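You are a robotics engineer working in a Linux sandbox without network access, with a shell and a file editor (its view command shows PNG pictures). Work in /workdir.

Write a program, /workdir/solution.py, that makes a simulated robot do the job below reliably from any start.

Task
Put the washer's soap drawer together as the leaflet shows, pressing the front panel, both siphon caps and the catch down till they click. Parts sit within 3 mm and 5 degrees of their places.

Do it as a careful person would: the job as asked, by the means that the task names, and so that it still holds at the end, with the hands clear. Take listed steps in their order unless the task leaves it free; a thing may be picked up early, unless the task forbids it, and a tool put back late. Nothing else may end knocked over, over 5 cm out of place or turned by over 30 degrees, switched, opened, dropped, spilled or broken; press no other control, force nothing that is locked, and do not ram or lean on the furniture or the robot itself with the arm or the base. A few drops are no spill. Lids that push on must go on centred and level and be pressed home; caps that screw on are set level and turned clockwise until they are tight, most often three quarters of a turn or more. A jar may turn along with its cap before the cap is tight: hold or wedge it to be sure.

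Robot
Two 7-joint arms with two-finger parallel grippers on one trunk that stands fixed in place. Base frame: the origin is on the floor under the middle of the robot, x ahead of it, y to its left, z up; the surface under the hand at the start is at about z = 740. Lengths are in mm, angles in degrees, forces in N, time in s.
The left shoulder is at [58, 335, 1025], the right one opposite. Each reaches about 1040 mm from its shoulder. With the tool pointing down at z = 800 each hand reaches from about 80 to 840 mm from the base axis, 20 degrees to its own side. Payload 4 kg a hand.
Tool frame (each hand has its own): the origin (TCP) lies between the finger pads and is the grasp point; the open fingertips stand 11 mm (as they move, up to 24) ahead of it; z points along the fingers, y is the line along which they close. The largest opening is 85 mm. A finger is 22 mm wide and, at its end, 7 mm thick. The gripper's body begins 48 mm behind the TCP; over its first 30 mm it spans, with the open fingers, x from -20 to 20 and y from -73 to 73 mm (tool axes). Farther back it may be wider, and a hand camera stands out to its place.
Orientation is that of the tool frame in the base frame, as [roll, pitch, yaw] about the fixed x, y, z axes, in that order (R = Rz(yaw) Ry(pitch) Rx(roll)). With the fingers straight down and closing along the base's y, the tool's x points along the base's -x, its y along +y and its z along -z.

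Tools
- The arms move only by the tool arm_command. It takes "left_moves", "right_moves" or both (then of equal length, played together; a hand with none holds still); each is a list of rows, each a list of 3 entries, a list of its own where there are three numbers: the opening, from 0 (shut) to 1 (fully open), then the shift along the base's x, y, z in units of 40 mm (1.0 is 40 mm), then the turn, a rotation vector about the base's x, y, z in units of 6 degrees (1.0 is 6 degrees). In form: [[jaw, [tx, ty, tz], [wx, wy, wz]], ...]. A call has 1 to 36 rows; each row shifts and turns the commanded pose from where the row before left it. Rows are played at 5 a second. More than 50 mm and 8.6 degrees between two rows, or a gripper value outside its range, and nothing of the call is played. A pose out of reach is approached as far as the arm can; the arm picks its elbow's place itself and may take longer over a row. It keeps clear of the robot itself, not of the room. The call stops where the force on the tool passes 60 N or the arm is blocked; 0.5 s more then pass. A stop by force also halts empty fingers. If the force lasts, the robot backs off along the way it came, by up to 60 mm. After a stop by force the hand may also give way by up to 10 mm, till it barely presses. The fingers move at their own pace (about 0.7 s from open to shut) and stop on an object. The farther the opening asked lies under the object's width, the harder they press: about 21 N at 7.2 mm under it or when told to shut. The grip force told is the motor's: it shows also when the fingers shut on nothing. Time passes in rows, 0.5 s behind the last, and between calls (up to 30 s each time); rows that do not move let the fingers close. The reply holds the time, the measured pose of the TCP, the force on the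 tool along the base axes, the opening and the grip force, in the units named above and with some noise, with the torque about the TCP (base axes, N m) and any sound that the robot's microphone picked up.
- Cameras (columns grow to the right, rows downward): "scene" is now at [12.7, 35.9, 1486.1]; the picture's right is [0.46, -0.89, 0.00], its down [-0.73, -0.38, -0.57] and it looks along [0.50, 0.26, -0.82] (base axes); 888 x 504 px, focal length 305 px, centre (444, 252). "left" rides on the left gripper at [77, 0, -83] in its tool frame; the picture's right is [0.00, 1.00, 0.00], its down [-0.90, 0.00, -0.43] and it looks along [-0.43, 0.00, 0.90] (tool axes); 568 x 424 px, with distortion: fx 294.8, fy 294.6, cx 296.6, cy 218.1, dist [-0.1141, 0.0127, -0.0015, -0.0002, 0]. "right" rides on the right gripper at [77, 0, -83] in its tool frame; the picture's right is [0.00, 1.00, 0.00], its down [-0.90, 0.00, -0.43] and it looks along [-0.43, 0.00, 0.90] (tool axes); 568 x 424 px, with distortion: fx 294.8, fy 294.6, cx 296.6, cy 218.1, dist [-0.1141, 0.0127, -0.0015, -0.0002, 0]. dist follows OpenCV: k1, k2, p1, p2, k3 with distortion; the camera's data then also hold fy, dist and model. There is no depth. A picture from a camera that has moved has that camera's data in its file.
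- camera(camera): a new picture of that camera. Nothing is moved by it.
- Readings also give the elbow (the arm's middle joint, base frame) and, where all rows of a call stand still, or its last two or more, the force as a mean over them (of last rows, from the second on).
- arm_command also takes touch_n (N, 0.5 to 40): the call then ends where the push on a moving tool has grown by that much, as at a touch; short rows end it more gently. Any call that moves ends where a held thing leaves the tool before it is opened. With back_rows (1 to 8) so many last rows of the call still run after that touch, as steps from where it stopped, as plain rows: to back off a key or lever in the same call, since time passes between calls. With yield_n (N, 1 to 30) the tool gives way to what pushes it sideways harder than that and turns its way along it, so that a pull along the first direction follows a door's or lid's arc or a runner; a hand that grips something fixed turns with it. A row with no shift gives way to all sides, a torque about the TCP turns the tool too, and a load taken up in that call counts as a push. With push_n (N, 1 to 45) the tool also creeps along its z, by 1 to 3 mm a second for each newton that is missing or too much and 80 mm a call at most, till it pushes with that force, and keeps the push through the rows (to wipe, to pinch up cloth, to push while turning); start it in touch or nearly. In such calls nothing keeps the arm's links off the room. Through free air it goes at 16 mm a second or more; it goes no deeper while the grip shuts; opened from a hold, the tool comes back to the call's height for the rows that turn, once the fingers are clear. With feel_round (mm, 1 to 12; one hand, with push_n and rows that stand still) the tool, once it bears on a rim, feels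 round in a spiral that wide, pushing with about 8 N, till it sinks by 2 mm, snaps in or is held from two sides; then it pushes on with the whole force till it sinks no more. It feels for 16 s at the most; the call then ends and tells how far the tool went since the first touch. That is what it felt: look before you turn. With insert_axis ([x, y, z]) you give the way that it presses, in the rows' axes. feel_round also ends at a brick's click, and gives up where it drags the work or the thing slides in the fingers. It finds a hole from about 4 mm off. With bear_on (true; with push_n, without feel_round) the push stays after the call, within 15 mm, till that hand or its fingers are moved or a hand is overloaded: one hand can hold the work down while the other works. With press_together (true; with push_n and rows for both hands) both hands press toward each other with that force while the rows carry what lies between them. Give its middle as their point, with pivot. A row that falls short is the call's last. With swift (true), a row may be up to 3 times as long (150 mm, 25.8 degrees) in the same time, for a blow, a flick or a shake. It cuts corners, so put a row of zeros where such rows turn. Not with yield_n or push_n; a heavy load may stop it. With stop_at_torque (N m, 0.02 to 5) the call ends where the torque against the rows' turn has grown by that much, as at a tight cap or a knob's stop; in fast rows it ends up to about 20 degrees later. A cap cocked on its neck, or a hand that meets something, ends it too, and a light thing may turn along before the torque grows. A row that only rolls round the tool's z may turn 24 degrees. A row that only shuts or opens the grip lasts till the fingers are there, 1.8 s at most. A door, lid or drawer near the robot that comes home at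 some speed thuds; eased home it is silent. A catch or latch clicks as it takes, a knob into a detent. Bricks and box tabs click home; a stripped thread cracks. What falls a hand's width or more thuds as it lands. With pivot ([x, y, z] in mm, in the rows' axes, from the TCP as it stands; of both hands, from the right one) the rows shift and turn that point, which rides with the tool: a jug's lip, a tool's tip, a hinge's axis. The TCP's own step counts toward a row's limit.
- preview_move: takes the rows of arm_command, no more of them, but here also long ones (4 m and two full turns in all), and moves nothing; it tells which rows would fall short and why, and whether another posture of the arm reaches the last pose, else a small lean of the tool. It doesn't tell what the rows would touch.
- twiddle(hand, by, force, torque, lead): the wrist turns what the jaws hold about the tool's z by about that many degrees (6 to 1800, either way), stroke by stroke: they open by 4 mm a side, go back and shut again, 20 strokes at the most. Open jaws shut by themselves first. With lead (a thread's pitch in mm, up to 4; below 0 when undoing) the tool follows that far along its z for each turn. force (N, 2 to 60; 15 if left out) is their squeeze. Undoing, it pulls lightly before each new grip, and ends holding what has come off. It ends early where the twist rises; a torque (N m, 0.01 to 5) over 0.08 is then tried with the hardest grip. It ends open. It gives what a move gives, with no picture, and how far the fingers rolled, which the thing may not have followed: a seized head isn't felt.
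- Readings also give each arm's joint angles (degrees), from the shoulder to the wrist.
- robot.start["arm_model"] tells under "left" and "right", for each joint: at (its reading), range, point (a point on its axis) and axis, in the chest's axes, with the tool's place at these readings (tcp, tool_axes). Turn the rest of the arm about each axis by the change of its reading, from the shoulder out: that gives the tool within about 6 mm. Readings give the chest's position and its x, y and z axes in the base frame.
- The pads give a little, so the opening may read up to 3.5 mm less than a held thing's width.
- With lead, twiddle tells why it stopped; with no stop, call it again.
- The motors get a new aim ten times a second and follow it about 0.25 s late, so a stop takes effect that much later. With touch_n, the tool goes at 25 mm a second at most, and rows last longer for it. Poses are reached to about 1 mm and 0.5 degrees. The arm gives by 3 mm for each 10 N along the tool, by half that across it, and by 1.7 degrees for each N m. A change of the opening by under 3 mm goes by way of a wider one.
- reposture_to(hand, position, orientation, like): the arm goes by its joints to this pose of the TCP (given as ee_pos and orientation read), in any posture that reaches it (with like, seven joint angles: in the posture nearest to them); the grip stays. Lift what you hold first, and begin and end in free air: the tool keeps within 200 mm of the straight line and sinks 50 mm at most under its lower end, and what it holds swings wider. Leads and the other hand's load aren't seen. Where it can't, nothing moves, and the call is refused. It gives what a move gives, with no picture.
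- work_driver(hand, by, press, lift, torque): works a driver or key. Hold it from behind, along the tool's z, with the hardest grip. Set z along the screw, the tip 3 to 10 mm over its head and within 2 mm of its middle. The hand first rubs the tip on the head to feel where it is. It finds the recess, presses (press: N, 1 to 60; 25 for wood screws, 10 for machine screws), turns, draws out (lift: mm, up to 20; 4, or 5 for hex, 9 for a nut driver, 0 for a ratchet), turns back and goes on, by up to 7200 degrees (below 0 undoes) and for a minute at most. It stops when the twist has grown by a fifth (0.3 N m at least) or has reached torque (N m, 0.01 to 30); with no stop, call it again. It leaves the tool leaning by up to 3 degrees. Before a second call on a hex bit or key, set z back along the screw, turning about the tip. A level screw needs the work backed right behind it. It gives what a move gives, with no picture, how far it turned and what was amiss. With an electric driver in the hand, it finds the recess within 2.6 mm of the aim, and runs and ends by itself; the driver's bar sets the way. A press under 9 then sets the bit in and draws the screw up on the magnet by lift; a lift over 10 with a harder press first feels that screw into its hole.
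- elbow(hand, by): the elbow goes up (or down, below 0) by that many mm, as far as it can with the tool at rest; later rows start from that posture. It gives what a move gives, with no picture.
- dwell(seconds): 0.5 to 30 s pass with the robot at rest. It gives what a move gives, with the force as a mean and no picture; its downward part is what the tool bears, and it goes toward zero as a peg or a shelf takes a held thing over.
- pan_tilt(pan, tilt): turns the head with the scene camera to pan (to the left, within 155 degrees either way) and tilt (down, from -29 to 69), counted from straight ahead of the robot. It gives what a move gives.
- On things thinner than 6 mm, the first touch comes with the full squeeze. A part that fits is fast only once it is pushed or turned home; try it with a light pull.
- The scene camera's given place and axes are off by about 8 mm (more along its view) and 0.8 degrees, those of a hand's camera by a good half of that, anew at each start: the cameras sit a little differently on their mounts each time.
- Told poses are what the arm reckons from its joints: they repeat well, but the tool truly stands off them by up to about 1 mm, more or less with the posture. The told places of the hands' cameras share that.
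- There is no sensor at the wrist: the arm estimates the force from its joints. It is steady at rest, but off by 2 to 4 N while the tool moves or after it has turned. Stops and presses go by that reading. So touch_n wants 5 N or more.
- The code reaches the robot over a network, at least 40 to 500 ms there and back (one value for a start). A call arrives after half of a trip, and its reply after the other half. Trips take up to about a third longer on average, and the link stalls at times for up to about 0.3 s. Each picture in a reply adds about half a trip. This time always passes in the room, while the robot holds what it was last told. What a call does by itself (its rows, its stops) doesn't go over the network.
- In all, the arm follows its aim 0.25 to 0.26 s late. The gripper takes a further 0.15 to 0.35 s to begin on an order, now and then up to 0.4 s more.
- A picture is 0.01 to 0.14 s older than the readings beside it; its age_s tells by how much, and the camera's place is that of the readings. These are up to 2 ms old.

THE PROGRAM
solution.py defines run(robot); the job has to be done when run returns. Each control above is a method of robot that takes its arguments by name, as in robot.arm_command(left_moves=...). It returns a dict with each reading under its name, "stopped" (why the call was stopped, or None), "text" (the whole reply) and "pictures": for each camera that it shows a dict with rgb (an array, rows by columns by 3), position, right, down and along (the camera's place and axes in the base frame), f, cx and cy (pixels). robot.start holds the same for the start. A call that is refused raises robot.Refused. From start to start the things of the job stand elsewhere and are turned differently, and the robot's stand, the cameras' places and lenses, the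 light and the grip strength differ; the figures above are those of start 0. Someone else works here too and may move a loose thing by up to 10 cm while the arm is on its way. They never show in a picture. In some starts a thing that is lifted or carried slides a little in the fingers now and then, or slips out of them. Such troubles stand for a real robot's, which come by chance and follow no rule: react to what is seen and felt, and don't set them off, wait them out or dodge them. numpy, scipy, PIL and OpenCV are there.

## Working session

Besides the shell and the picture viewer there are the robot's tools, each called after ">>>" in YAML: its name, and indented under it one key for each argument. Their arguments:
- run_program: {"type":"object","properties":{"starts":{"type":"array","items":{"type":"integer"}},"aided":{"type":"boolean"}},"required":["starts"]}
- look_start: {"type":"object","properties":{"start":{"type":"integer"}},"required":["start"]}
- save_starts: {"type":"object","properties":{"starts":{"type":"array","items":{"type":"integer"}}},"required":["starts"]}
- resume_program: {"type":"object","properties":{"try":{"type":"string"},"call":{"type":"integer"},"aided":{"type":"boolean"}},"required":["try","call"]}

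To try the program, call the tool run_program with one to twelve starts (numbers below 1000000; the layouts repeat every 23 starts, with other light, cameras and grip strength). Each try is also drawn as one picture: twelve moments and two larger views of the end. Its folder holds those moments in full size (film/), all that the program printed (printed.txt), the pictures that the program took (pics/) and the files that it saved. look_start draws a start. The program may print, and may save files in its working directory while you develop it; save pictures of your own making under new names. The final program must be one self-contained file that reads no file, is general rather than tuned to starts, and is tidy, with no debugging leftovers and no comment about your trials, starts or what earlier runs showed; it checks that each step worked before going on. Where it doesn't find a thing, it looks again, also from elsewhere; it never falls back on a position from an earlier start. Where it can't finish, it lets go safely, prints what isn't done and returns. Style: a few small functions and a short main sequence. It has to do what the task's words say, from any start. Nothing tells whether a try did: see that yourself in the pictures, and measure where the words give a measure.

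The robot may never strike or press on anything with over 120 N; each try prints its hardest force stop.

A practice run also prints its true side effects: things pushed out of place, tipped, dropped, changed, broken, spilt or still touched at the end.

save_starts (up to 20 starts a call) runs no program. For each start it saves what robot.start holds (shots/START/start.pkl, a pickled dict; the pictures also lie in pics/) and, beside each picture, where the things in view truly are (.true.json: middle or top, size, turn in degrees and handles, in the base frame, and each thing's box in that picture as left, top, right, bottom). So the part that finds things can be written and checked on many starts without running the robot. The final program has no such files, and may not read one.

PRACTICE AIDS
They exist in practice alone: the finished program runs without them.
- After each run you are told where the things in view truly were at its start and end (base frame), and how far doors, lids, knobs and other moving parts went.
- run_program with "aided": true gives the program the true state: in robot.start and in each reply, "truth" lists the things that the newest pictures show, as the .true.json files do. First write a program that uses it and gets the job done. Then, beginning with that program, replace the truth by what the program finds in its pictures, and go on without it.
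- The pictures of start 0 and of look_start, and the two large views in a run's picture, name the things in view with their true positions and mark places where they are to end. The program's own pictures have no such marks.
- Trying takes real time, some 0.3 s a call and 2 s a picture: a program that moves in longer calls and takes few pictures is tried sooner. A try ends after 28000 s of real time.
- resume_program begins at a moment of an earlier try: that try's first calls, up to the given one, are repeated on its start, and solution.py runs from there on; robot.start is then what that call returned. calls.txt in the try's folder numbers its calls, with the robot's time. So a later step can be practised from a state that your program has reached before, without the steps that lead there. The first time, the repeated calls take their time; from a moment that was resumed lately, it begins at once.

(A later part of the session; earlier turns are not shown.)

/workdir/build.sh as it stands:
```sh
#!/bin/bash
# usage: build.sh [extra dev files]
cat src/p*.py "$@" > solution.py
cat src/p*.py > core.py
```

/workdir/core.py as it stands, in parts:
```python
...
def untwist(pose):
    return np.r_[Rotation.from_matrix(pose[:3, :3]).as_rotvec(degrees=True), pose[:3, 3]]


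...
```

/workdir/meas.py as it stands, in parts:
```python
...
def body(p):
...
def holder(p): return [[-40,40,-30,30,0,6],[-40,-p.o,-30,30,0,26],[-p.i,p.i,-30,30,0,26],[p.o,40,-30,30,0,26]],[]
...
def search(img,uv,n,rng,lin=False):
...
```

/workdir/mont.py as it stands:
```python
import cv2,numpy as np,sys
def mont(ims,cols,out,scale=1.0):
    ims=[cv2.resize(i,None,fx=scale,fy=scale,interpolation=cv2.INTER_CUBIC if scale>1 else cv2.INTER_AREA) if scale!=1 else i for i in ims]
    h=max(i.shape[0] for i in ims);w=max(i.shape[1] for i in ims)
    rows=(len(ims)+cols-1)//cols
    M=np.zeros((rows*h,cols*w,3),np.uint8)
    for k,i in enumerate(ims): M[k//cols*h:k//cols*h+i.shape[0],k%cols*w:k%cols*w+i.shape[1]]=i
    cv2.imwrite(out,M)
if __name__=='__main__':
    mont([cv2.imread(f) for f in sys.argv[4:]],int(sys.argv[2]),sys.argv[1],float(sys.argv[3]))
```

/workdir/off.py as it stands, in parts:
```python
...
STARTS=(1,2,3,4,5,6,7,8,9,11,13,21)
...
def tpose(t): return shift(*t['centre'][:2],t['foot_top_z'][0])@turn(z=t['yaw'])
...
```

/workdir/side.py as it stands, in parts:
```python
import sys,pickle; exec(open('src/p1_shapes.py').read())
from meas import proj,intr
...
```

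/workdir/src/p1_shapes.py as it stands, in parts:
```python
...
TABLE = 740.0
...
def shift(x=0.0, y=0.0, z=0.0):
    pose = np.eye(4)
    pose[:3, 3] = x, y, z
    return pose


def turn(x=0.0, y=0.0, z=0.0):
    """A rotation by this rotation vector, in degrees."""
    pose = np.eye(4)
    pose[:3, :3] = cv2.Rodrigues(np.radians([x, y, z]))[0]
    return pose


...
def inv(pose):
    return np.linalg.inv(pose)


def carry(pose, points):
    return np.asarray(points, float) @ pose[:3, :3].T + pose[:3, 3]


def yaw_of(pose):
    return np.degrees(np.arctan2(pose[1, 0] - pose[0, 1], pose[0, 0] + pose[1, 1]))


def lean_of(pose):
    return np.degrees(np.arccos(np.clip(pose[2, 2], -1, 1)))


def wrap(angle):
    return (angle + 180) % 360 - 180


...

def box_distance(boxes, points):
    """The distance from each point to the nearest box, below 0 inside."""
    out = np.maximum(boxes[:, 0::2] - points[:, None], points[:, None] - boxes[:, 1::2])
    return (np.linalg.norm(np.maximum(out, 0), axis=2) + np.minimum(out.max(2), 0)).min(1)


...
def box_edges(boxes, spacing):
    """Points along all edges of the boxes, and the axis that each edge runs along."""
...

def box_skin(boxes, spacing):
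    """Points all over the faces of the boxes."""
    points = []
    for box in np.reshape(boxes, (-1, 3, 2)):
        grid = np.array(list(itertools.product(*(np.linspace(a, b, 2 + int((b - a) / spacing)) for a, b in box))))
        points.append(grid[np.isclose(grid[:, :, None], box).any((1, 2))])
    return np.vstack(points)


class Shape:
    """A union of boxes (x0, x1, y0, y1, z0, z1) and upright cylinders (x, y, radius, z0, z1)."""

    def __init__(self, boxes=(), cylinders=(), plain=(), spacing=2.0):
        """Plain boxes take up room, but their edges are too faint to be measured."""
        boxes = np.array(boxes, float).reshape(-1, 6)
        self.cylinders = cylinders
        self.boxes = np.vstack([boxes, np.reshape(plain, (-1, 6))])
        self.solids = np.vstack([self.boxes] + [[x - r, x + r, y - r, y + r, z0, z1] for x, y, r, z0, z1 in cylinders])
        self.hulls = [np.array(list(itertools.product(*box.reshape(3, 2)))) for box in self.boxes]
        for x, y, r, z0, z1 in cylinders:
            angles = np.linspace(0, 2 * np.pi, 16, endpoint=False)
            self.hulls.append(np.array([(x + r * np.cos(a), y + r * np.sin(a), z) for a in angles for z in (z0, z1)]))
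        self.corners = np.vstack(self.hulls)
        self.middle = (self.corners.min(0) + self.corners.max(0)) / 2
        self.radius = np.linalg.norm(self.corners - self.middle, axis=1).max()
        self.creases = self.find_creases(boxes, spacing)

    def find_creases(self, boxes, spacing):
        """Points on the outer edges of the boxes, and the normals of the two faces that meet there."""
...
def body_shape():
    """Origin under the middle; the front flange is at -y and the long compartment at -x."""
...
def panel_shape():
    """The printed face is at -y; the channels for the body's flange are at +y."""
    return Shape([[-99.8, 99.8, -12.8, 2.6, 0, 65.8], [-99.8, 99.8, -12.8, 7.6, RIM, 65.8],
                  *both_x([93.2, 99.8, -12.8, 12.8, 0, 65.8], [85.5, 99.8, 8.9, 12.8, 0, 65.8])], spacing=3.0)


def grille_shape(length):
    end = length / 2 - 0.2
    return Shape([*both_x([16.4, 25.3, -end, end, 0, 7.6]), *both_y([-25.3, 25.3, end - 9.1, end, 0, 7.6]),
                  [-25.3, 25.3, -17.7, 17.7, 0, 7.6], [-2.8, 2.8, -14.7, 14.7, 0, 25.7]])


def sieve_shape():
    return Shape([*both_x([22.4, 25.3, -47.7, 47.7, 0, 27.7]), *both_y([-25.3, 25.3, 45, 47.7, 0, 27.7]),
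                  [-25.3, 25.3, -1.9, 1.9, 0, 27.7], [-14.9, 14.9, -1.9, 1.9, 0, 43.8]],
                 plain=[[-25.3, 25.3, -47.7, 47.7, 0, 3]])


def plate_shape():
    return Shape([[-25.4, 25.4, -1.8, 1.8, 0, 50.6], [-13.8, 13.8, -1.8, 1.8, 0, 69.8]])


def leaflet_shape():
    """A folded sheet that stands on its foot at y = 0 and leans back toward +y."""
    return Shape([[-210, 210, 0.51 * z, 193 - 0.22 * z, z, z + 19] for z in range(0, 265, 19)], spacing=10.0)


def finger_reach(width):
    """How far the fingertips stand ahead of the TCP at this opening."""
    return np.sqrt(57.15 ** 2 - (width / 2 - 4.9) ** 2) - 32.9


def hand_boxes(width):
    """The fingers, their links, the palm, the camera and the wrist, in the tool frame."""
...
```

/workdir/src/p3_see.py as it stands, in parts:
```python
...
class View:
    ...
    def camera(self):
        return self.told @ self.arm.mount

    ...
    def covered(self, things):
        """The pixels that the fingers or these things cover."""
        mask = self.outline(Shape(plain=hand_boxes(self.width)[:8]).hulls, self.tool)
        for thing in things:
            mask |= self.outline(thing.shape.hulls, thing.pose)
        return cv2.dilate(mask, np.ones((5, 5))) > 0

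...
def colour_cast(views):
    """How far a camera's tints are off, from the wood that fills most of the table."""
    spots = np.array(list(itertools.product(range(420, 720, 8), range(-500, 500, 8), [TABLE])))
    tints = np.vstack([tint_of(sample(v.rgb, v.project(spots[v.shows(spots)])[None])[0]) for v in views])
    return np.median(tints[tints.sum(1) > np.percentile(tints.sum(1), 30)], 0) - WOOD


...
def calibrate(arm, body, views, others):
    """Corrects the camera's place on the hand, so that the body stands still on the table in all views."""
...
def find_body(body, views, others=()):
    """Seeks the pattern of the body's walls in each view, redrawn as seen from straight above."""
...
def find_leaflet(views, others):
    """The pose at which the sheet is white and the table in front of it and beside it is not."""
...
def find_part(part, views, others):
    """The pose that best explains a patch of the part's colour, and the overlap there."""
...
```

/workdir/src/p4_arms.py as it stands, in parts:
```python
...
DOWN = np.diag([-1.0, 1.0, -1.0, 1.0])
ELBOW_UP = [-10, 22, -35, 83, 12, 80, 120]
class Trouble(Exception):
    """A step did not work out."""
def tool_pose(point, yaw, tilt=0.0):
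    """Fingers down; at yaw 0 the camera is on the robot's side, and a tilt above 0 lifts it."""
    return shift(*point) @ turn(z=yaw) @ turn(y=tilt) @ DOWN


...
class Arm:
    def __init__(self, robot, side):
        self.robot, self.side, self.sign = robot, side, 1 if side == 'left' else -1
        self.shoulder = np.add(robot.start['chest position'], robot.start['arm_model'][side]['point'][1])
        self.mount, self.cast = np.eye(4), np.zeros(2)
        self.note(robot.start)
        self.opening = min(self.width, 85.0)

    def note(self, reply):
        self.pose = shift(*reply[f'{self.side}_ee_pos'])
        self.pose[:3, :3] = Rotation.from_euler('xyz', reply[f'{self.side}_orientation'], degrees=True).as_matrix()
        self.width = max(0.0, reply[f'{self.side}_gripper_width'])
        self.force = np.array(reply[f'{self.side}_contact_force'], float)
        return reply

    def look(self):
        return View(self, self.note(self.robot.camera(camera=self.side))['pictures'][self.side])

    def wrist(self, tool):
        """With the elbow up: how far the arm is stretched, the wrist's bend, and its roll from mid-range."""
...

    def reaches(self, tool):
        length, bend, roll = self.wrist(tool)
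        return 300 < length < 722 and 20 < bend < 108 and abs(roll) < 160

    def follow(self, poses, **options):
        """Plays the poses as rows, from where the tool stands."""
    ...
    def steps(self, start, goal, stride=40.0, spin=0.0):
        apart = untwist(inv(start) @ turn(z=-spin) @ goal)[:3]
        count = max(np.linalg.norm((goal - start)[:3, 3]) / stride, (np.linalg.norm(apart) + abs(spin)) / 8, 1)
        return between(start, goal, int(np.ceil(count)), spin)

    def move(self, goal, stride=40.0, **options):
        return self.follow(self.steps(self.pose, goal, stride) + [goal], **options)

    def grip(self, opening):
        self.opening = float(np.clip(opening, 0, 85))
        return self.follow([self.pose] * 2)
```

```bash
cd /workdir && python3 - <<'E'
s=open('src/p1_shapes.py').read()
a=s.index("def box_skin"); b=s.index("class Shape")
s=s[:a]+s[b:]
s=s.replace("""        self.creases = self.find_creases(boxes, spacing)
""","""        self.creases = self.find_creases(boxes, spacing)
        self.skin = box_edges(self.solids, 2 * spacing)[0]
""")
s=s.replace('''        self.hulls = [np.array(list(itertools.product(*box.reshape(3, 2)))) for box in self.boxes]
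''','''        self.hulls = list(box_corners(self.boxes))
''')
s=s.replace('''def box_distance''','''def box_corners(boxes):
    return boxes[:, list(itertools.product((0, 1), (2, 3), (4, 5)))]


def box_distance''')
open('src/p1_shapes.py','w').write(s)
s=open('src/p3_see.py').read()
s=s.replace("Shape(plain=hand_boxes(self.width)[:8]).hulls","box_corners(hand_boxes(self.width)[:8])")
open('src/p3_see.py','w').write(s)
E
cat > src/p2_things.py <<'E'


# ---------------------------------------------------------------- the things

class Thing:
    """A thing on the table; its pose is None until it has been found."""

    def __init__(self, name, colour, shape, grips=(), turns=(0, 180), foot=0.0):
        """A grip is (turns of the closing line from the thing's y, width, middle of the fingertips).
        The thing looks the same at each of its turns, and stands with its foot that high over the table."""
        self.name, self.colour, self.shape, self.grips, self.turns, self.foot = name, colour, shape, grips, turns, foot
        self.pose = None


class Part(Thing):
    """A thing that goes straight down, over a length of its stroke, into its seat in the body."""

    def __init__(self, name, colour, shape, seat, stroke, clicks=False, **more):
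        super().__init__(name, colour, shape, **more)
        self.seat, self.stroke, self.clicks, self.seated = shift(*seat), stroke, clicks, False


def make_parts():
    """The parts in the order of the leaflet's steps."""
    along_y, along_x, all_round = (0, 180), (90, 270), range(0, 360, 30)
    cap = dict(shape=Shape(cylinders=[(0, 0, 10.4, 0, 36)]), stroke=33.5, clicks=True, turns=all_round,
               grips=[(all_round, 20.6, (0, 0, 19))])
    grille = dict(stroke=8, grips=[(along_x, 6, (0, 0, 10.5))])
    plate = dict(shape=plate_shape(), stroke=53, foot=6, grips=[(along_x, 28, (0, 0, 56))])
    return [
        Part('front panel', 'white', panel_shape(), (0, -104.2, 0), 56, clicks=True, turns=(0,),
             grips=[((0,), 20.6, (-16, -2.6, 44)), ((180,), 20.6, (16, -2.6, 44))]),
        Part('yellow siphon cap', 'yellow', seat=(55, 50, 5), **cap),
        Part('blue siphon cap', 'blue', seat=(0, -38, 5), **cap),
        Part('yellow grille', 'yellow', grille_shape(93), (55, 50, 48), **grille),
        Part('blue grille', 'blue', grille_shape(117), (0, -38, 48), **grille),
        Part('powder comb', 'green', seat=(-55, 68, 3), **plate),
        Part('liquid gate', 'teal', seat=(-55, -30, 3), **plate),
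        Part('tablet sieve', 'grey', sieve_shape(), (55, -48.5, 28), 28, grips=[(along_y, 4, (0, 0, 30.5))]),
        Part('release catch', 'orange', Shape([[-14.9, 14.9, -19.9, 19.9, 0, 21.8]]), (0, 62, 46), 16, clicks=True,
             grips=[(along_x, 30, (0, 0, 12.5)), (along_y, 40, (0, 0, 12.5))])]


class Scene:
    def __init__(self, robot):
        self.robot = robot
        self.arms = [Arm(robot, side) for side in ('left', 'right')]
        self.parts = make_parts()
        self.body = Thing('drawer body', 'white', body_shape(), [((0, 180), 3, (0, 22.5, 34))], turns=(0,))
        self.holder = Thing('holder', 'wood', Shape([[-40, 40, -30, 30, 0, 26]]))
        self.leaflet = Thing('leaflet', 'white', leaflet_shape())

    def others(self, *left_out):
        things = [self.body, self.holder, self.leaflet] + self.parts
        return [thing for thing in things if thing.pose is not None and thing not in left_out]

    def clutter(self, *left_out):
        """Points on the edges of all things."""
        return np.vstack([np.zeros((0, 3))] + [carry(t.pose, t.shape.skin) for t in self.others(*left_out)])

    def seats(self, part, body=None):
        return [(self.body.pose if body is None else body) @ part.seat @ turn(z=yaw) for yaw in part.turns]

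    def place_body(self, pose):
        self.body.pose = pose
        for part in self.parts:
            if part.seated:
                part.pose = pose @ part.seat
E
python3 - <<'E'
s=open('/workdir/src/p4_arms.py').read()
s=s.replace("""        self.mount, self.cast = np.eye(4), np.zeros(2)
""","""        self.mount, self.cast = np.eye(4), np.zeros(2)
        self.load, self.hold = None, None
""")
s=s.replace("""        self.force = np.array(reply[f'{self.side}_contact_force'], float)
""","""        self.force = np.array(reply[f'{self.side}_contact_force'], float)
        if self.load:
            self.load.pose = self.pose @ self.hold
""")
s=s.replace('''    def reaches(self, tool):
        length, bend, roll = self.wrist(tool)
        return 300 < length < 722 and 20 < bend < 108 and abs(roll) < 160
''','''    def reaches(self, tool, slack=0.0):
        length, bend, roll = self.wrist(tool)
        return 320 - slack < length < 720 + slack and 20 - slack < bend < 105 + slack and abs(roll) < 156 + slack

    def drawn_in(self, tool, by):
        toward = (self.shoulder - carry(tool, [0, 0, -309]))[:2]
        return shift(*toward / np.linalg.norm(toward) * by) @ tool

    def bulk(self):
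        """The boxes of the hand and of its load, each with its pose in the tool frame."""
        load = [(self.load.shape.solids, self.hold)] if self.load else []
        return [(hand_boxes(max(self.opening, self.width)), np.eye(4))] + load
''')
open('/workdir/src/p4_arms.py','w').write(s)
E
cat > src/p5_plan.py <<'E'


# ---------------------------------------------------------------- planning

OVERHEAD = TABLE + 90
GAP = 14.0


def lowest(bulk, tool):
    return min(carry(tool @ pose, box_corners(boxes))[..., 2].min() for boxes, pose in bulk)


def clearance(bulk, tool, points):
    """The least distance, up to 30, from the boxes that ride with the tool to the points."""
    gaps = [30.0]
    for boxes, pose in bulk:
        local = carry(inv(tool @ pose), points)
        near = (local > boxes[:, 0::2].min(0) - 30).all(1) & (local < boxes[:, 1::2].max(0) + 30).all(1)
        gaps.append(box_distance(boxes, local[near]).min(initial=30))
    return min(gaps)


def overhead(bulk, tool):
    """The pose raised until the hand and its load pass over all parts."""
    return shift(z=max(0.0, OVERHEAD - lowest(bulk, tool))) @ tool


def route(scene, arm, goal):
    """Poses that lead up, over the parts and round the leaflet, and down to the goal; None if there are none."""
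    bulk, points = arm.bulk(), scene.clutter(arm.load, *scene.parts, scene.body, scene.holder)
    start, end = overhead(bulk, arm.pose), overhead(bulk, goal)
    short = wrap(yaw_of(goal @ DOWN) - yaw_of(arm.pose @ DOWN))
    for by, spin in itertools.product((0, 40, 100, 180, 260), (short, short - np.copysign(360, short))):
        first, last = (arm.drawn_in(tool, np.clip(arm.wrist(tool)[0] - 450, 0, by)) for tool in (start, end))
        middle = [overhead(bulk, tool) for tool in arm.steps(first, last, 35, spin)]
        if all(arm.reaches(tool, 10) for tool in middle) and all(clearance(bulk, tool, points) > 8 for tool in middle):
            corners = [(arm.pose, start), (start, first), (last, end), (end, goal)]
            legs = [arm.steps(a, b) if not np.allclose(a, b) else [] for a, b in corners]
            return legs[0] + legs[1] + middle + legs[2] + legs[3] + [goal] * 2
    return None


def travel(scene, arm, goal):
    poses = route(scene, arm, goal)
    if poses is None:
        raise Trouble(f'the {arm.side} hand finds no way')
    stopped = arm.follow(poses)['stopped']
    if stopped:
        raise Trouble(stopped)


def grasps(thing):
    """Each way to hold the thing: its cost, the width, and the thing's pose in the tool frame."""
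    for rank, (yaws, width, point) in enumerate(thing.grips):
        for yaw, tilt in itertools.product(yaws, (0, 8, -8, 16, -16, 24, -24, 32, 40, 48)):
            rise = 6 * np.cos(np.radians(tilt)) + 11 * abs(np.sin(np.radians(tilt)))
            tool = tool_pose(np.add(point, [0, 0, rise]), yaw, tilt) @ shift(z=6 - finger_reach(width))
            yield abs(tilt) + rank, width, inv(tool)


def strain(arm, tool, width):
    """How awkward it is to work at this pose and to come down to it; infinite where the arm can't."""
    if not arm.reaches(tool) or not arm.reaches(overhead([(hand_boxes(width), np.eye(4))], shift(z=50) @ tool), 8):
        return np.inf
    length, _, roll = arm.wrist(tool)
    return max(0, length - 600) / 30 + max(0, abs(roll) - 110) / 15 + max(0, -arm.sign * tool[1, 3]) / 50


def fingers_fit(tool, width, points):
    """Whether the opened hand has room at this pose and on its way down to it."""
    bulk = [(hand_boxes(width + GAP), np.eye(4))]
    return lowest(bulk, tool) > TABLE + 1 and all(
        clearance(bulk, shift(z=z) @ tool, points) > 1.5 for z in (0, 20, 45))


def choose(scene, thing, goals, start=None, arms=None):
    """The easiest (arm, width, hold, goal) that takes the thing from the start to one of the goals, or None."""
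    start, options = thing.pose if start is None else start, []
    for arm, (cost, width, hold) in itertools.product(arms or scene.arms, grasps(thing)):
        cost += strain(arm, start @ inv(hold), width)
        if cost < np.inf:
            options += [(cost + strain(arm, goal @ inv(hold), width), arm, width, hold, goal) for goal in goals]
    points, fits = scene.clutter(thing), {}
    for cost, arm, width, hold, goal in sorted(options, key=lambda option: option[0]):
        if cost == np.inf:
            break
        for pose in (start, goal):
            tool = pose @ inv(hold)
            key = (width, *tool.round(2).ravel())
            if key not in fits:
                fits[key] = fingers_fit(tool, width, np.vstack([points, carry(pose, thing.shape.skin)]))
            if not fits[key]:
                break
        else:
            return arm, width, hold, goal
    return None


def lookouts(scene, arm, target, distance):
    """Poses from which the hand's camera faces the target, as (roll of the wrist, tilt, pose)."""
    points, bulk = scene.clutter(arm.load), arm.bulk()
    for yaw, tilt in itertools.product(range(0, 360, 20), (15, 0, -15, 30, 45, -30)):
        tool = tool_pose(target, yaw, tilt) @ shift(0.3 * distance - 77, 0, 83 - 0.95 * distance)
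        if arm.reaches(tool) and lowest(bulk, tool) > OVERHEAD and clearance(bulk, tool, points) > 25:
            yield arm.wrist(tool)[2], tilt, tool
E
cat > t6.py <<'E'
from off import *
import json,glob,sys
class R: start=pickle.load(open('shots/0/start.pkl','rb'))
TN={'front panel':'drawer front panel','drawer body':'soap drawer body','holder':'small pine holder'}
LEAF={1:(917,68,-107),2:(851,58,-94),3:(782,89,-87),4:(863,161,-93),5:(896,163,-89),6:(853,125,-75),7:(906,101,-83),8:(880,97,-79),9:(857,27,-85),11:(852,-10,-101),13:(835,150,-96),21:(859,-112,-100)}
def scene_of(s):
    T={}
    for f in glob.glob(f'shots/{s}/pics/*.true.json'):
        j=json.load(open(f))
        for t in (j if isinstance(j,list) else j.get('things',[])): T[t['name']]=t
    if s in STARTS: T.update(pickle.load(open(f'runs/007_start{s}/log.pkl','rb'))['truth'])
    sc=Scene(R)
    for t in sc.parts+[sc.body,sc.holder]:
        n=TN.get(t.name,t.name)
        if n in T: t.pose=tpose(T[n])
    b=sc.body.pose[:2,3]; L=LEAF.get(s,(b[0]+190,b[1],-90)); sc.leaflet.pose=shift(L[0],L[1],TABLE)@turn(z=L[2])
    return sc
if __name__=='__main__':
  for s in range(23):
    sc=scene_of(s); o=''; t0=time.time()
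    for p in sc.parts:
        if p.pose is None: o+='  ?    '; continue
        c=choose(sc,p,sc.seats(p))
        if c: o+=' %s%+03d   '%(c[0].side[0],round(lean_of(p.pose@inv(c[2])@DOWN)))
        else:
            can=lambda P:''.join(a.side[0] for a in sc.arms if any(choose(sc,p,[q],start=q,arms=[a]) for q in P))
            o+=' X%-2s/%-2s '%(can([p.pose]),can(sc.seats(p)[:1]))
        p.seated=True; sc.place_body(sc.body.pose)
    print('%2d'%s,o,round(time.time()-t0,1))
E
python3 t6.py
```

```text
 0  l+48    X  /lr  l+00    r+00    l+00    r+16    r+00    r+00    l+00    1.0
 1  Xl /l   Xlr/lr  l+00    l+00    l+00    r+24    r+40    l+00    l+08    0.8
 2  Xl /lr  Xlr/l   l+08    r+48    l+00    l+08    r+00    l+08    l+00    1.0
 3  r+48    r+00    l+00    l+00    l+00    r+00    r+00    r+16    l+00    1.1
 4  Xl /r   l+16    l+08    r+00    l+00    l+00    l+00    l+00    l+16    1.1
 5  Xl /lr  Xl /l   l+00    l+16    X  /lr  r+40    r+16    r+00    l+08    1.3
 6  Xl /lr  r+16    l+00    X  /lr  l+00    r+00    r+08    r+00    l+00    0.8
 7  l+48    Xlr/    l+00    l+16    l+00    Xr /lr  r+24    l+00    l+16    1.3
 8  Xl /    Xlr/l   l+08    l+00    l+08    r+00    l+08    l+40    l+00    1.0
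 9  l+48    r+00    l+08    r+08    X  /lr  r+16    r+16    r+00    l+16    1.0
10  l+48    l+08    l+08    Xr /l   r+00    r+16    r+08    r+08    l+00    1.2
11  l+48    r+00    l+00    r+00    r+08    r+00    r+00    r+00    l+00    1.3
12  Xl /lr  r+00    l+00    r+00    l+00    r+08    r+24    r+00    r+00    1.1
13  l+48    r+16    l+08    l+08    l+00    r+24    r+16    r+08    l+00    0.8
14  r+48    r+00    l+08    r+00    l+00    r+00    r+00    r+00    r+00    1.5
15  Xl /lr  r+00    l+00    l+00    l+08    r+00    r+00    r+16    l+00    1.1
16  Xl /lr  r+16    l+16    l+32    l+00    r+00    r+00    r+08    l+00    0.6
17  Xlr/lr  r+00    l+00    r+00    l+00    r+00    r+08    r+00    l+00    1.4
18  Xl /    l+16    l+00    l+00    l+08    r+00    r+16    r+40    l+00    1.1
19  Xl /l   r+08    l+00    l+00    l+00    r+24    r+40    l+00    l+00    1.1
20  Xl /lr  l+16    l+00    l+00    l+16    l+32    r+24    l+00    l+00    1.1
21  Xlr/    r+00    Xlr/r   r+00    r+00    r+00    r+00    r+16    l+00    1.4
22  l+48    r+16    l+00    r+16    l+00    r+00    r+00    r+00    l+00    1.0
```

```bash
cd /workdir && python3 - <<'E'
s=open('src/p2_things.py').read()
s=s.replace("grips=[((0,), 20.6, (-16, -2.6, 44)), ((180,), 20.6, (16, -2.6, 44))]","grips=[((0,), 20.6, (12, -2.6, 49)), ((180,), 20.6, (-12, -2.6, 49))]")
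s=s.replace("grips=[(along_x, 6, (0, 0, 10.5))]","grips=[(along_x, 6, (0, 0, 10.5)), (along_y, 30, (0, 0, 10.5))]")
s=s.replace("grips=[(along_x, 28, (0, 0, 56))]","grips=[(along_x, 28, (0, 0, 56)), (along_y, 4, (0, 0, 56))]")
s=s.replace("28, grips=[(along_y, 4, (0, 0, 30.5))]),","28,\n             grips=[(along_y, 4, (0, 0, 30.5)), (along_x, 30, (0, 0, 30.5))]),")
open('src/p2_things.py','w').write(s)
s=open('src/p5_plan.py').read()
s=s.replace("32, 40, 48)):","32, 40, 48, 56, 64)):").replace("yield abs(tilt) + rank, width","yield abs(tilt) + 6 * rank * (width != thing.grips[0][1]), width")
open('src/p5_plan.py','w').write(s)
E
sed -i "s/o+=' %s%+03d   '%(c\[0\].side\[0\],round(lean_of(p.pose@inv(c\[2\])@DOWN)))/o+=' %s%02d\/%02d '%(c[0].side[0],round(lean_of(p.pose@inv(c[2])@DOWN)),c[1])/; s/b\[0\]+190/max(b[0]+190,850)/" t6.py; python3 t6.py
```

```text
 0  l00/20  l16/20  l00/20  r00/06  l00/06  r16/28  r00/28  r00/04  l00/40  1.2
 1  l00/20  Xlr/lr  l00/20  l00/06  l00/06  r24/28  r40/28  l00/04  l08/40  1.1
 2  l00/20  Xlr/l   l08/20  r48/06  l00/06  l08/28  r00/28  l08/04  l00/30  1.5
 3  l08/20  r00/20  l00/20  l00/06  l00/06  r00/28  r00/28  r08/30  l00/30  2.8
 4  l08/20  l16/20  l08/20  r00/06  l00/06  l00/28  l00/28  l00/04  l16/40  1.9
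 5  l00/20  Xl /l   l00/20  l16/06  l16/30  r40/28  r16/28  r00/04  l08/30  1.5
 6  l00/20  r16/20  l00/20  r56/06  l00/06  r00/28  r08/28  r00/04  l00/30  1.5
 7  l00/20  Xlr/    l00/20  l16/06  l00/06  r56/04  r24/28  l00/04  l16/30  2.3
 8  Xl /    Xlr/l   l08/20  l00/06  l08/06  r00/28  l08/28  r32/30  l00/30  1.7
 9  l00/20  r00/20  l08/20  r08/06  r00/30  r16/28  r16/28  r00/04  l16/30  0.9
10  l16/20  l08/20  l08/20  r16/30  r00/06  r16/28  r08/28  r08/04  l00/30  1.0
11  l00/20  r00/20  l00/20  r00/06  r08/06  r00/28  r00/28  r00/04  l00/30  1.5
12  l00/20  r00/20  l00/20  r00/06  l00/06  r08/28  r16/04  r00/04  r00/30  1.0
13  l00/20  r16/20  l08/20  l08/06  l00/06  r24/28  r16/28  r00/30  l00/30  0.8
14  l00/20  r00/20  l08/20  r00/06  l00/06  r00/28  r00/28  r00/04  r00/30  1.7
15  Xl /lr  r00/20  l00/20  l00/06  l08/06  r00/28  r00/28  r08/30  l00/30  1.5
16  l00/20  r16/20  l16/20  l08/30  l00/06  r00/28  r00/28  r08/04  l00/30  1.1
17  l00/20  r00/20  l00/20  r00/06  l00/06  r00/28  r08/28  r00/04  l00/30  1.5
18  Xl /    l16/20  l00/20  l00/06  l08/06  r00/28  r16/28  l24/30  l00/30  1.0
19  Xl /l   r08/20  l00/20  l00/06  l00/06  r24/28  r40/28  l00/04  l00/30  1.2
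20  l00/20  l16/20  l00/20  l00/06  l00/30  l16/04  l16/04  l00/04  l00/30  1.2
21  Xlr/r   r00/20  Xlr/r   r00/06  r00/06  r00/28  r00/28  r16/04  l00/30  2.1
22  l08/20  r16/20  l00/20  r16/06  l00/06  r00/28  r00/28  r00/04  l00/30  1.0
```

```bash
cd /workdir && cat > src/p6_steps.py <<'E'


# ---------------------------------------------------------------- looking round

def level(pose, z=TABLE):
    return shift(*pose[:2, 3], z) @ turn(z=yaw_of(pose))


def park(scene, arm):
    rest = tool_pose((400, 520 * arm.sign, 1020), 75 * arm.sign)
    if np.linalg.norm((arm.pose - rest)[:3, 3]) > 20:
        travel(scene, arm, rest)


def take_turn(scene, arm):
    """Gets the other arm out of the way."""
    for other in scene.arms:
        if other is not arm:
            park(scene, other)


def look_at(scene, arm, target, distance, roll=None):
    """A view of the target, with the wrist rolled about so far or as it is now."""
    roll = arm.wrist(arm.pose)[2] if roll is None else roll
    poses = sorted(lookouts(scene, arm, target, distance), key=lambda way: abs(way[0] - roll) + 2 * abs(way[1] - 12))
    if not poses:
        raise Trouble(f'the {arm.side} camera cannot get there')
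    take_turn(scene, arm)
    travel(scene, arm, poses[0][2])
    return arm.look()


def overview(scene):
    """Views of the near and the far half of the table from both hands."""
    views = []
    for arm in scene.arms:
        near = tool_pose((470, 250 * arm.sign, 1090), 10 * arm.sign)
        angles = Rotation.from_matrix(near[:3, :3]).as_euler('xyz', degrees=True)
        arm.note(scene.robot.reposture_to(hand=arm.side, position=near[:3, 3].tolist(), orientation=angles.tolist(),
                                          like=ELBOW_UP))
        arm.opening = 85.0
        for pose in (near, tool_pose((690, 240 * arm.sign, 1080), 5 * arm.sign, -8)):
            travel(scene, arm, pose)
            views.append(arm.look())
        arm.cast = colour_cast(views[-2:])
    return views


def survey(scene):
    body, views = scene.body, overview(scene)
    body.pose, match = find_body(body, views)
    scene.leaflet.pose = find_leaflet(views, [body])
    for arm in scene.arms[::-1]:
        close = [look_at(scene, arm, carry(body.pose, [0, 0, 40]), 260, roll * arm.sign) for roll in (140, 50, -40)]
        if not calibrate(arm, body, close + [view for view in views if view.arm is arm], [scene.leaflet]):
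            raise Trouble('calibration')
    scene.leaflet.pose = find_leaflet(views, [body])
    for part in sorted(scene.parts, key=lambda part: -part.shape.radius):
        pose, score = find_part(part, views, scene.others(part))
        if score > 0.6:
            part.pose = pose
    comb, gate = [part.pose for part in scene.parts if part.foot]
    scene.holder.pose = shift(*(comb + gate)[:2, 3] / 2, TABLE) @ turn(z=yaw_of(comb) + 90)


# ---------------------------------------------------------------- picking and placing

def measure_hold(scene, arm, view):
    part, pads = arm.load, view.tool @ shift(z=15)
    pose, match = fit(part, part.pose, [view], [], [0.4, 1.5, 0.6, 1.5, 1.2, 0.4], pads)
    arm.hold, part.pose = inv(view.tool) @ pose, pose
    return match


def pick_up(scene, part, arm, width, hold):
    take_turn(scene, arm)
    arm.opening = width + GAP
    travel(scene, arm, overhead(arm.bulk(), shift(z=35) @ part.pose @ inv(hold)))
    lean = 1.5 if part.foot else 0.05
    part.pose, match = fit(part, part.pose, [arm.look()], scene.others(part), [lean, lean, 7, 6, 6, 0.2])
    if match < 0.55:
        raise Trouble('not there')
    tool = part.pose @ inv(hold)
    arm.move(shift(z=25) @ tool)
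    arm.move(tool, 4, touch_n=10)
    arm.grip(0)
    view = arm.look()
    part.pose, match = fit(part, part.pose, [view], scene.others(part), [1, 1, 2, 1.5, 1.5, 0.3])
    arm.load, arm.hold = part, inv(arm.pose) @ part.pose
    arm.move(shift(z=35) @ arm.pose, 10)
    measure_hold(scene, arm, arm.look())


def line_up(scene, arm, seat, height):
    body = scene.body
    view = arm.look()
    measure_hold(scene, arm, view)
    pose, match = fit(body, level(body.pose), [view], scene.others(body), [0.15, 0.15, 1.5, 3, 3, 1])
    if match < 0.6:
        raise Trouble('body not there')
    scene.place_body(pose)
    return pose @ seat @ shift(z=height) @ inv(arm.hold)


def insert(scene, arm, goal):
    part = arm.load
    seat = inv(scene.body.pose) @ goal
    travel(scene, arm, overhead(arm.bulk(), goal @ inv(arm.hold)))
    for height in (8, 5, 3):
        arm.move(line_up(scene, arm, seat, part.stroke + height), 8)
    home = line_up(scene, arm, seat, 0)
    note('above', arm, home)
    arm.move(shift(z=part.stroke - 5) @ home, 1, touch_n=6)
    note('entry', arm, home)
    arm.move(shift(z=-1.5) @ home, 1.5, touch_n=8)
    note('down', arm, home)
    line_up(scene, arm, seat, 0)
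    if part.clicks:
        for force in (10, 10, 10, 10):
            reply = arm.move(shift(z=-8) @ arm.pose, 0.7, touch_n=force)
            note('press', arm, home)
            if 'click' in reply['text']:
                break
        line_up(scene, arm, seat, 0)
    width = arm.width
    arm.load = None
    arm.grip(width + GAP)
    arm.move(shift(z=50) @ arm.pose, 10)
    part.seated = True
    scene.place_body(scene.body.pose)
    pose, match = fit(part, part.pose, [arm.look()], scene.others(part), [3, 3, 2, 2, 2, 6])


def run(robot):
    scene = Scene(robot)
    survey(scene)
    for part in scene.parts:
        arm, width, hold, goal = choose(scene, part, scene.seats(part))
        pick_up(scene, part, arm, width, hold)
        insert(scene, arm, goal)
    for arm in scene.arms:
        park(scene, arm)
E
cat > dev.py <<'E'


# ================= dev hooks
import pickle, re, time, traceback
np.set_printoptions(precision=1, suppress=True, linewidth=200)
LOG = open('log.txt', 'w')
DEV = dict(n=0, views=[], scene=None, t=0)
def log(*a): print('%6.1f' % DEV['t'], *a, file=LOG, flush=True)
def note(tag, arm, home):
    log('  ', tag, untwist(inv(home) @ arm.pose), 'F', arm.force, 'w', arm.width)
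_note = Arm.note
def _n(self, reply):
    r = _note(self, reply); DEV['t'] = reply.get('t', 0); self.q = reply[f'{self.side}_joint angles']
    tx = reply.get('text', '') or ''
    extra = [l for l in tx.split('\n') if re.search('sound|heard|click|thud|short|reach', l, re.I)]
    if reply.get('stopped') or extra: log('   >', self.side, (reply.get('stopped') or '')[:110], '|', ' '.join(extra)[:300])
    if abs(self.q[6]) > 172 or abs(self.q[5]) > 114 or self.q[2] > 40: log('   joints', self.side, self.q)
    return r
Arm.note = _n
_look = Arm.look
def _l(self):
    v = _look(self); v.n = DEV['n']; DEV['n'] += 1
    DEV['views'].append(dict(side=self.side, tool=v.tool, width=v.width, told=v.told, lens=v.lens, dist=v.distortion, mount=self.mount, cast=self.cast, fits=[]))
    cv2.imwrite('v%03d.png' % v.n, np.uint8(v.rgb[:, :, ::-1]))
    return v
Arm.look = _l
_fit = fit
def fit(thing, pose, views, others, leeway, pivot=None):
    p, m = _fit(thing, pose, views, others, leeway, pivot)
    pv = shift(*carry(pose, thing.shape.middle)) if pivot is None else pivot
    if leeway[3] < 10 and DEV.get('on'): log('   fit', thing.name, 'v', [v.n for v in views], untwist(inv(pv) @ p @ inv(pose) @ pv), '%.2f' % m)
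    for v in views: DEV['views'][v.n]['fits'].append(dict(name=thing.name, start=pose, pose=p, match=m, leeway=leeway, pivot=pivot, others=[(t.name, t.pose) for t in others], mount=v.arm.mount))
    return p, m
def _wrap(name, show):
    f = globals()[name]
    def g(*a, **k):
        try: r = f(*a, **k)
        except Trouble as e:
            if not hasattr(e, 'told'): log('TROUBLE in', name, e); e.told = 1
            raise
        show(r, *a, **k); return r
    globals()[name] = g
def xyz(p): return None if p is None else np.r_[p[:3, 3], yaw_of(p), lean_of(p)]
_wrap('calibrate', lambda r, arm, body, *a: log('cal', arm.side, r, untwist(arm.mount), xyz(body.pose)))
_wrap('find_part', lambda r, p, *a: log('find', p.name, xyz(r[0]), '%.2f' % r[1]))
_wrap('find_body', lambda r, p, *a: log('find body', xyz(r[0]), '%.2f' % r[1]))
_wrap('find_leaflet', lambda r, *a: log('leaflet', xyz(r)))
_wrap('survey', lambda r, *a: DEV.update(on=1))
_pick = pick_up
def pick_up(scene, part, arm, width, hold):
    log('PICK', part.name, arm.side, width, 'tilt %.0f' % lean_of(part.pose @ inv(hold) @ DOWN), xyz(part.pose))
    r = _pick(scene, part, arm, width, hold); log('  held', arm.width, untwist(inv(hold) @ arm.hold) if arm.load else None); return r
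_run = run
def run(robot):
    try: _run(robot)
    except Exception: log(traceback.format_exc()); print(traceback.format_exc()[-400:])
    pickle.dump(DEV['views'], open('views.pkl', 'wb')); log('END cpu', round(time.process_time()))
E
sed -i 's/ELBOW_UP = .*/ELBOW_UP = [-15, 18, -38, 81, 11, 85, 148]/' src/p4_arms.py; ./build.sh dev.py
```

```text
(no output)
```

>>> run_program:
  starts: [14]

```text
start 14: the program ran to its end; ended at 4 s after 3 calls; force stops 0; side effects: none; picture: runs/010_start14/film.png
truly, at the start (base frame, mm): soap drawer body middle [587.0, -27.0, 771.0], turned -178.0 degrees; blue grille middle [406.0, -1.0, 753.0], turned 58.0 degrees; yellow grille middle [551.0, -227.0, 753.0], turned -49.0 degrees; tablet sieve middle [517.0, -400.0, 762.0], turned 170.0 degrees; liquid gate middle [652.0, -317.0, 781.0], turned -116.0 degrees; powder comb middle [687.0, -335.0, 781.0], turned -116.0 degrees; blue siphon cap middle [597.0, 108.0, 758.0], turned -26.0 degrees; yellow siphon cap middle [643.0, -236.0, 758.0], turned 106.0 degrees; release catch middle [442.0, 115.0, 751.0], turned -107.0 degrees; drawer front panel middle [570.0, 258.0, 773.0], turned -161.0 degrees; small pine holder middle [670.0, -326.0, 753.0], turned -26.0 degrees
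truly, at the end (base frame, mm): soap drawer body middle [587.0, -27.0, 771.0], turned -178.0 degrees; blue grille middle [406.0, -1.0, 753.0], turned 58.0 degrees; yellow grille middle [551.0, -227.0, 753.0], turned -49.0 degrees; tablet sieve middle [517.0, -400.0, 762.0], turned 170.0 degrees; liquid gate middle [652.0, -317.0, 781.0], turned -116.0 degrees; powder comb middle [687.0, -335.0, 781.0], turned -116.0 degrees; blue siphon cap middle [597.0, 108.0, 758.0], turned -26.0 degrees; yellow siphon cap middle [643.0, -236.0, 758.0], turned 106.0 degrees; release catch middle [442.0, 115.0, 751.0], turned -107.0 degrees; drawer front panel middle [570.0, 258.0, 773.0], turned -161.0 degrees; small pine holder middle [670.0, -326.0, 753.0], turned -26.0 degrees
ictures'][self.side])
                      ~~~~~~~~~^^^^^^^^^^^^^^^^^^^^^^^^^^^^^^^^^^^^^
  File "solution.py", line 913, in _n
    r = _note(self, reply); DEV['t'] = reply.get('t', 0); self.q = reply[f'{self.side}_joint angles']
  File "solution.py", line 597, in note
    self.pose = shift(*reply[f'{self.side}_ee_pos'])
                       ~~~~~^^^^^^^^^^^^^^^^^^^^^^^
KeyError: 'left_ee_pos'
```

```bash
cd /workdir && sed -i "s/return View(self, self.note(self.robot.camera(camera=self.side))\['pictures'\]\[self.side\])/return View(self, self.robot.camera(camera=self.side)['pictures'][self.side])/" src/p4_arms.py && grep -n "def look" -A1 src/p4_arms.py && ./build.sh dev.py && wc -l src/*.py
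```

```text
45:    def look(self):
46-        return View(self, self.robot.camera(camera=self.side)['pictures'][self.side])
  210 src/p1_shapes.py
   69 src/p2_things.py
  281 src/p3_see.py
   93 src/p4_arms.py
  105 src/p5_plan.py
  142 src/p6_steps.py
  900 total
```

>>> run_program:
  starts: [14]

```text
start 14: the program ran to its end; ended at 276 s after 157 calls; force stops 0; side effects: none; picture: runs/011_start14/film.png
truly, at the start (base frame, mm): soap drawer body middle [587.0, -27.0, 771.0], turned -178.0 degrees; blue grille middle [406.0, -1.0, 753.0], turned 58.0 degrees; yellow grille middle [551.0, -227.0, 753.0], turned -49.0 degrees; tablet sieve middle [517.0, -400.0, 762.0], turned 170.0 degrees; liquid gate middle [652.0, -317.0, 781.0], turned -116.0 degrees; powder comb middle [687.0, -335.0, 781.0], turned -116.0 degrees; blue siphon cap middle [597.0, 108.0, 758.0], turned -26.0 degrees; yellow siphon cap middle [643.0, -236.0, 758.0], turned 106.0 degrees; release catch middle [442.0, 115.0, 751.0], turned -107.0 degrees; drawer front panel middle [570.0, 258.0, 773.0], turned -161.0 degrees; small pine holder middle [670.0, -326.0, 753.0], turned -26.0 degrees
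truly, at the end (base frame, mm): soap drawer body middle [586.0, -28.0, 771.0], turned -178.0 degrees; blue grille middle [585.0, 10.0, 801.0], turned 3.0 degrees; yellow grille middle [534.0, -80.0, 801.0], turned 2.0 degrees; tablet sieve middle [517.0, -400.0, 762.0], turned 170.0 degrees; liquid gate middle [652.0, -317.0, 781.0], turned -116.0 degrees; powder comb middle [687.0, -335.0, 781.0], turned -116.0 degrees; blue siphon cap middle [585.0, 10.0, 766.0], turned 63.0 degrees; release catch middle [442.0, 115.0, 751.0], turned -107.0 degrees; drawer front panel middle [582.0, 77.0, 775.0], turned -177.0 degrees; small pine holder middle [670.0, -326.0, 753.0], turned -26.0 degrees; leaflet middle [852.0, -72.0, 873.0], turned -86.0 degrees
 "solution.py", line 897, in run
    pick_up(scene, part, arm, width, hold)
    ~~~~~~~^^^^^^^^^^^^^^^^^^^^^^^^^^^^^^^
  File "solution.py", line 952, in pick_up
    r = _pick(scene, part, arm, width, hold); log('  held', arm.width, untwist(inv(hold) @ arm.hold) if arm.load else None); return r
  File "solution.py", line 840, in pick_up
    raise Trouble('not there')
<run_path>.Trouble: not there
```

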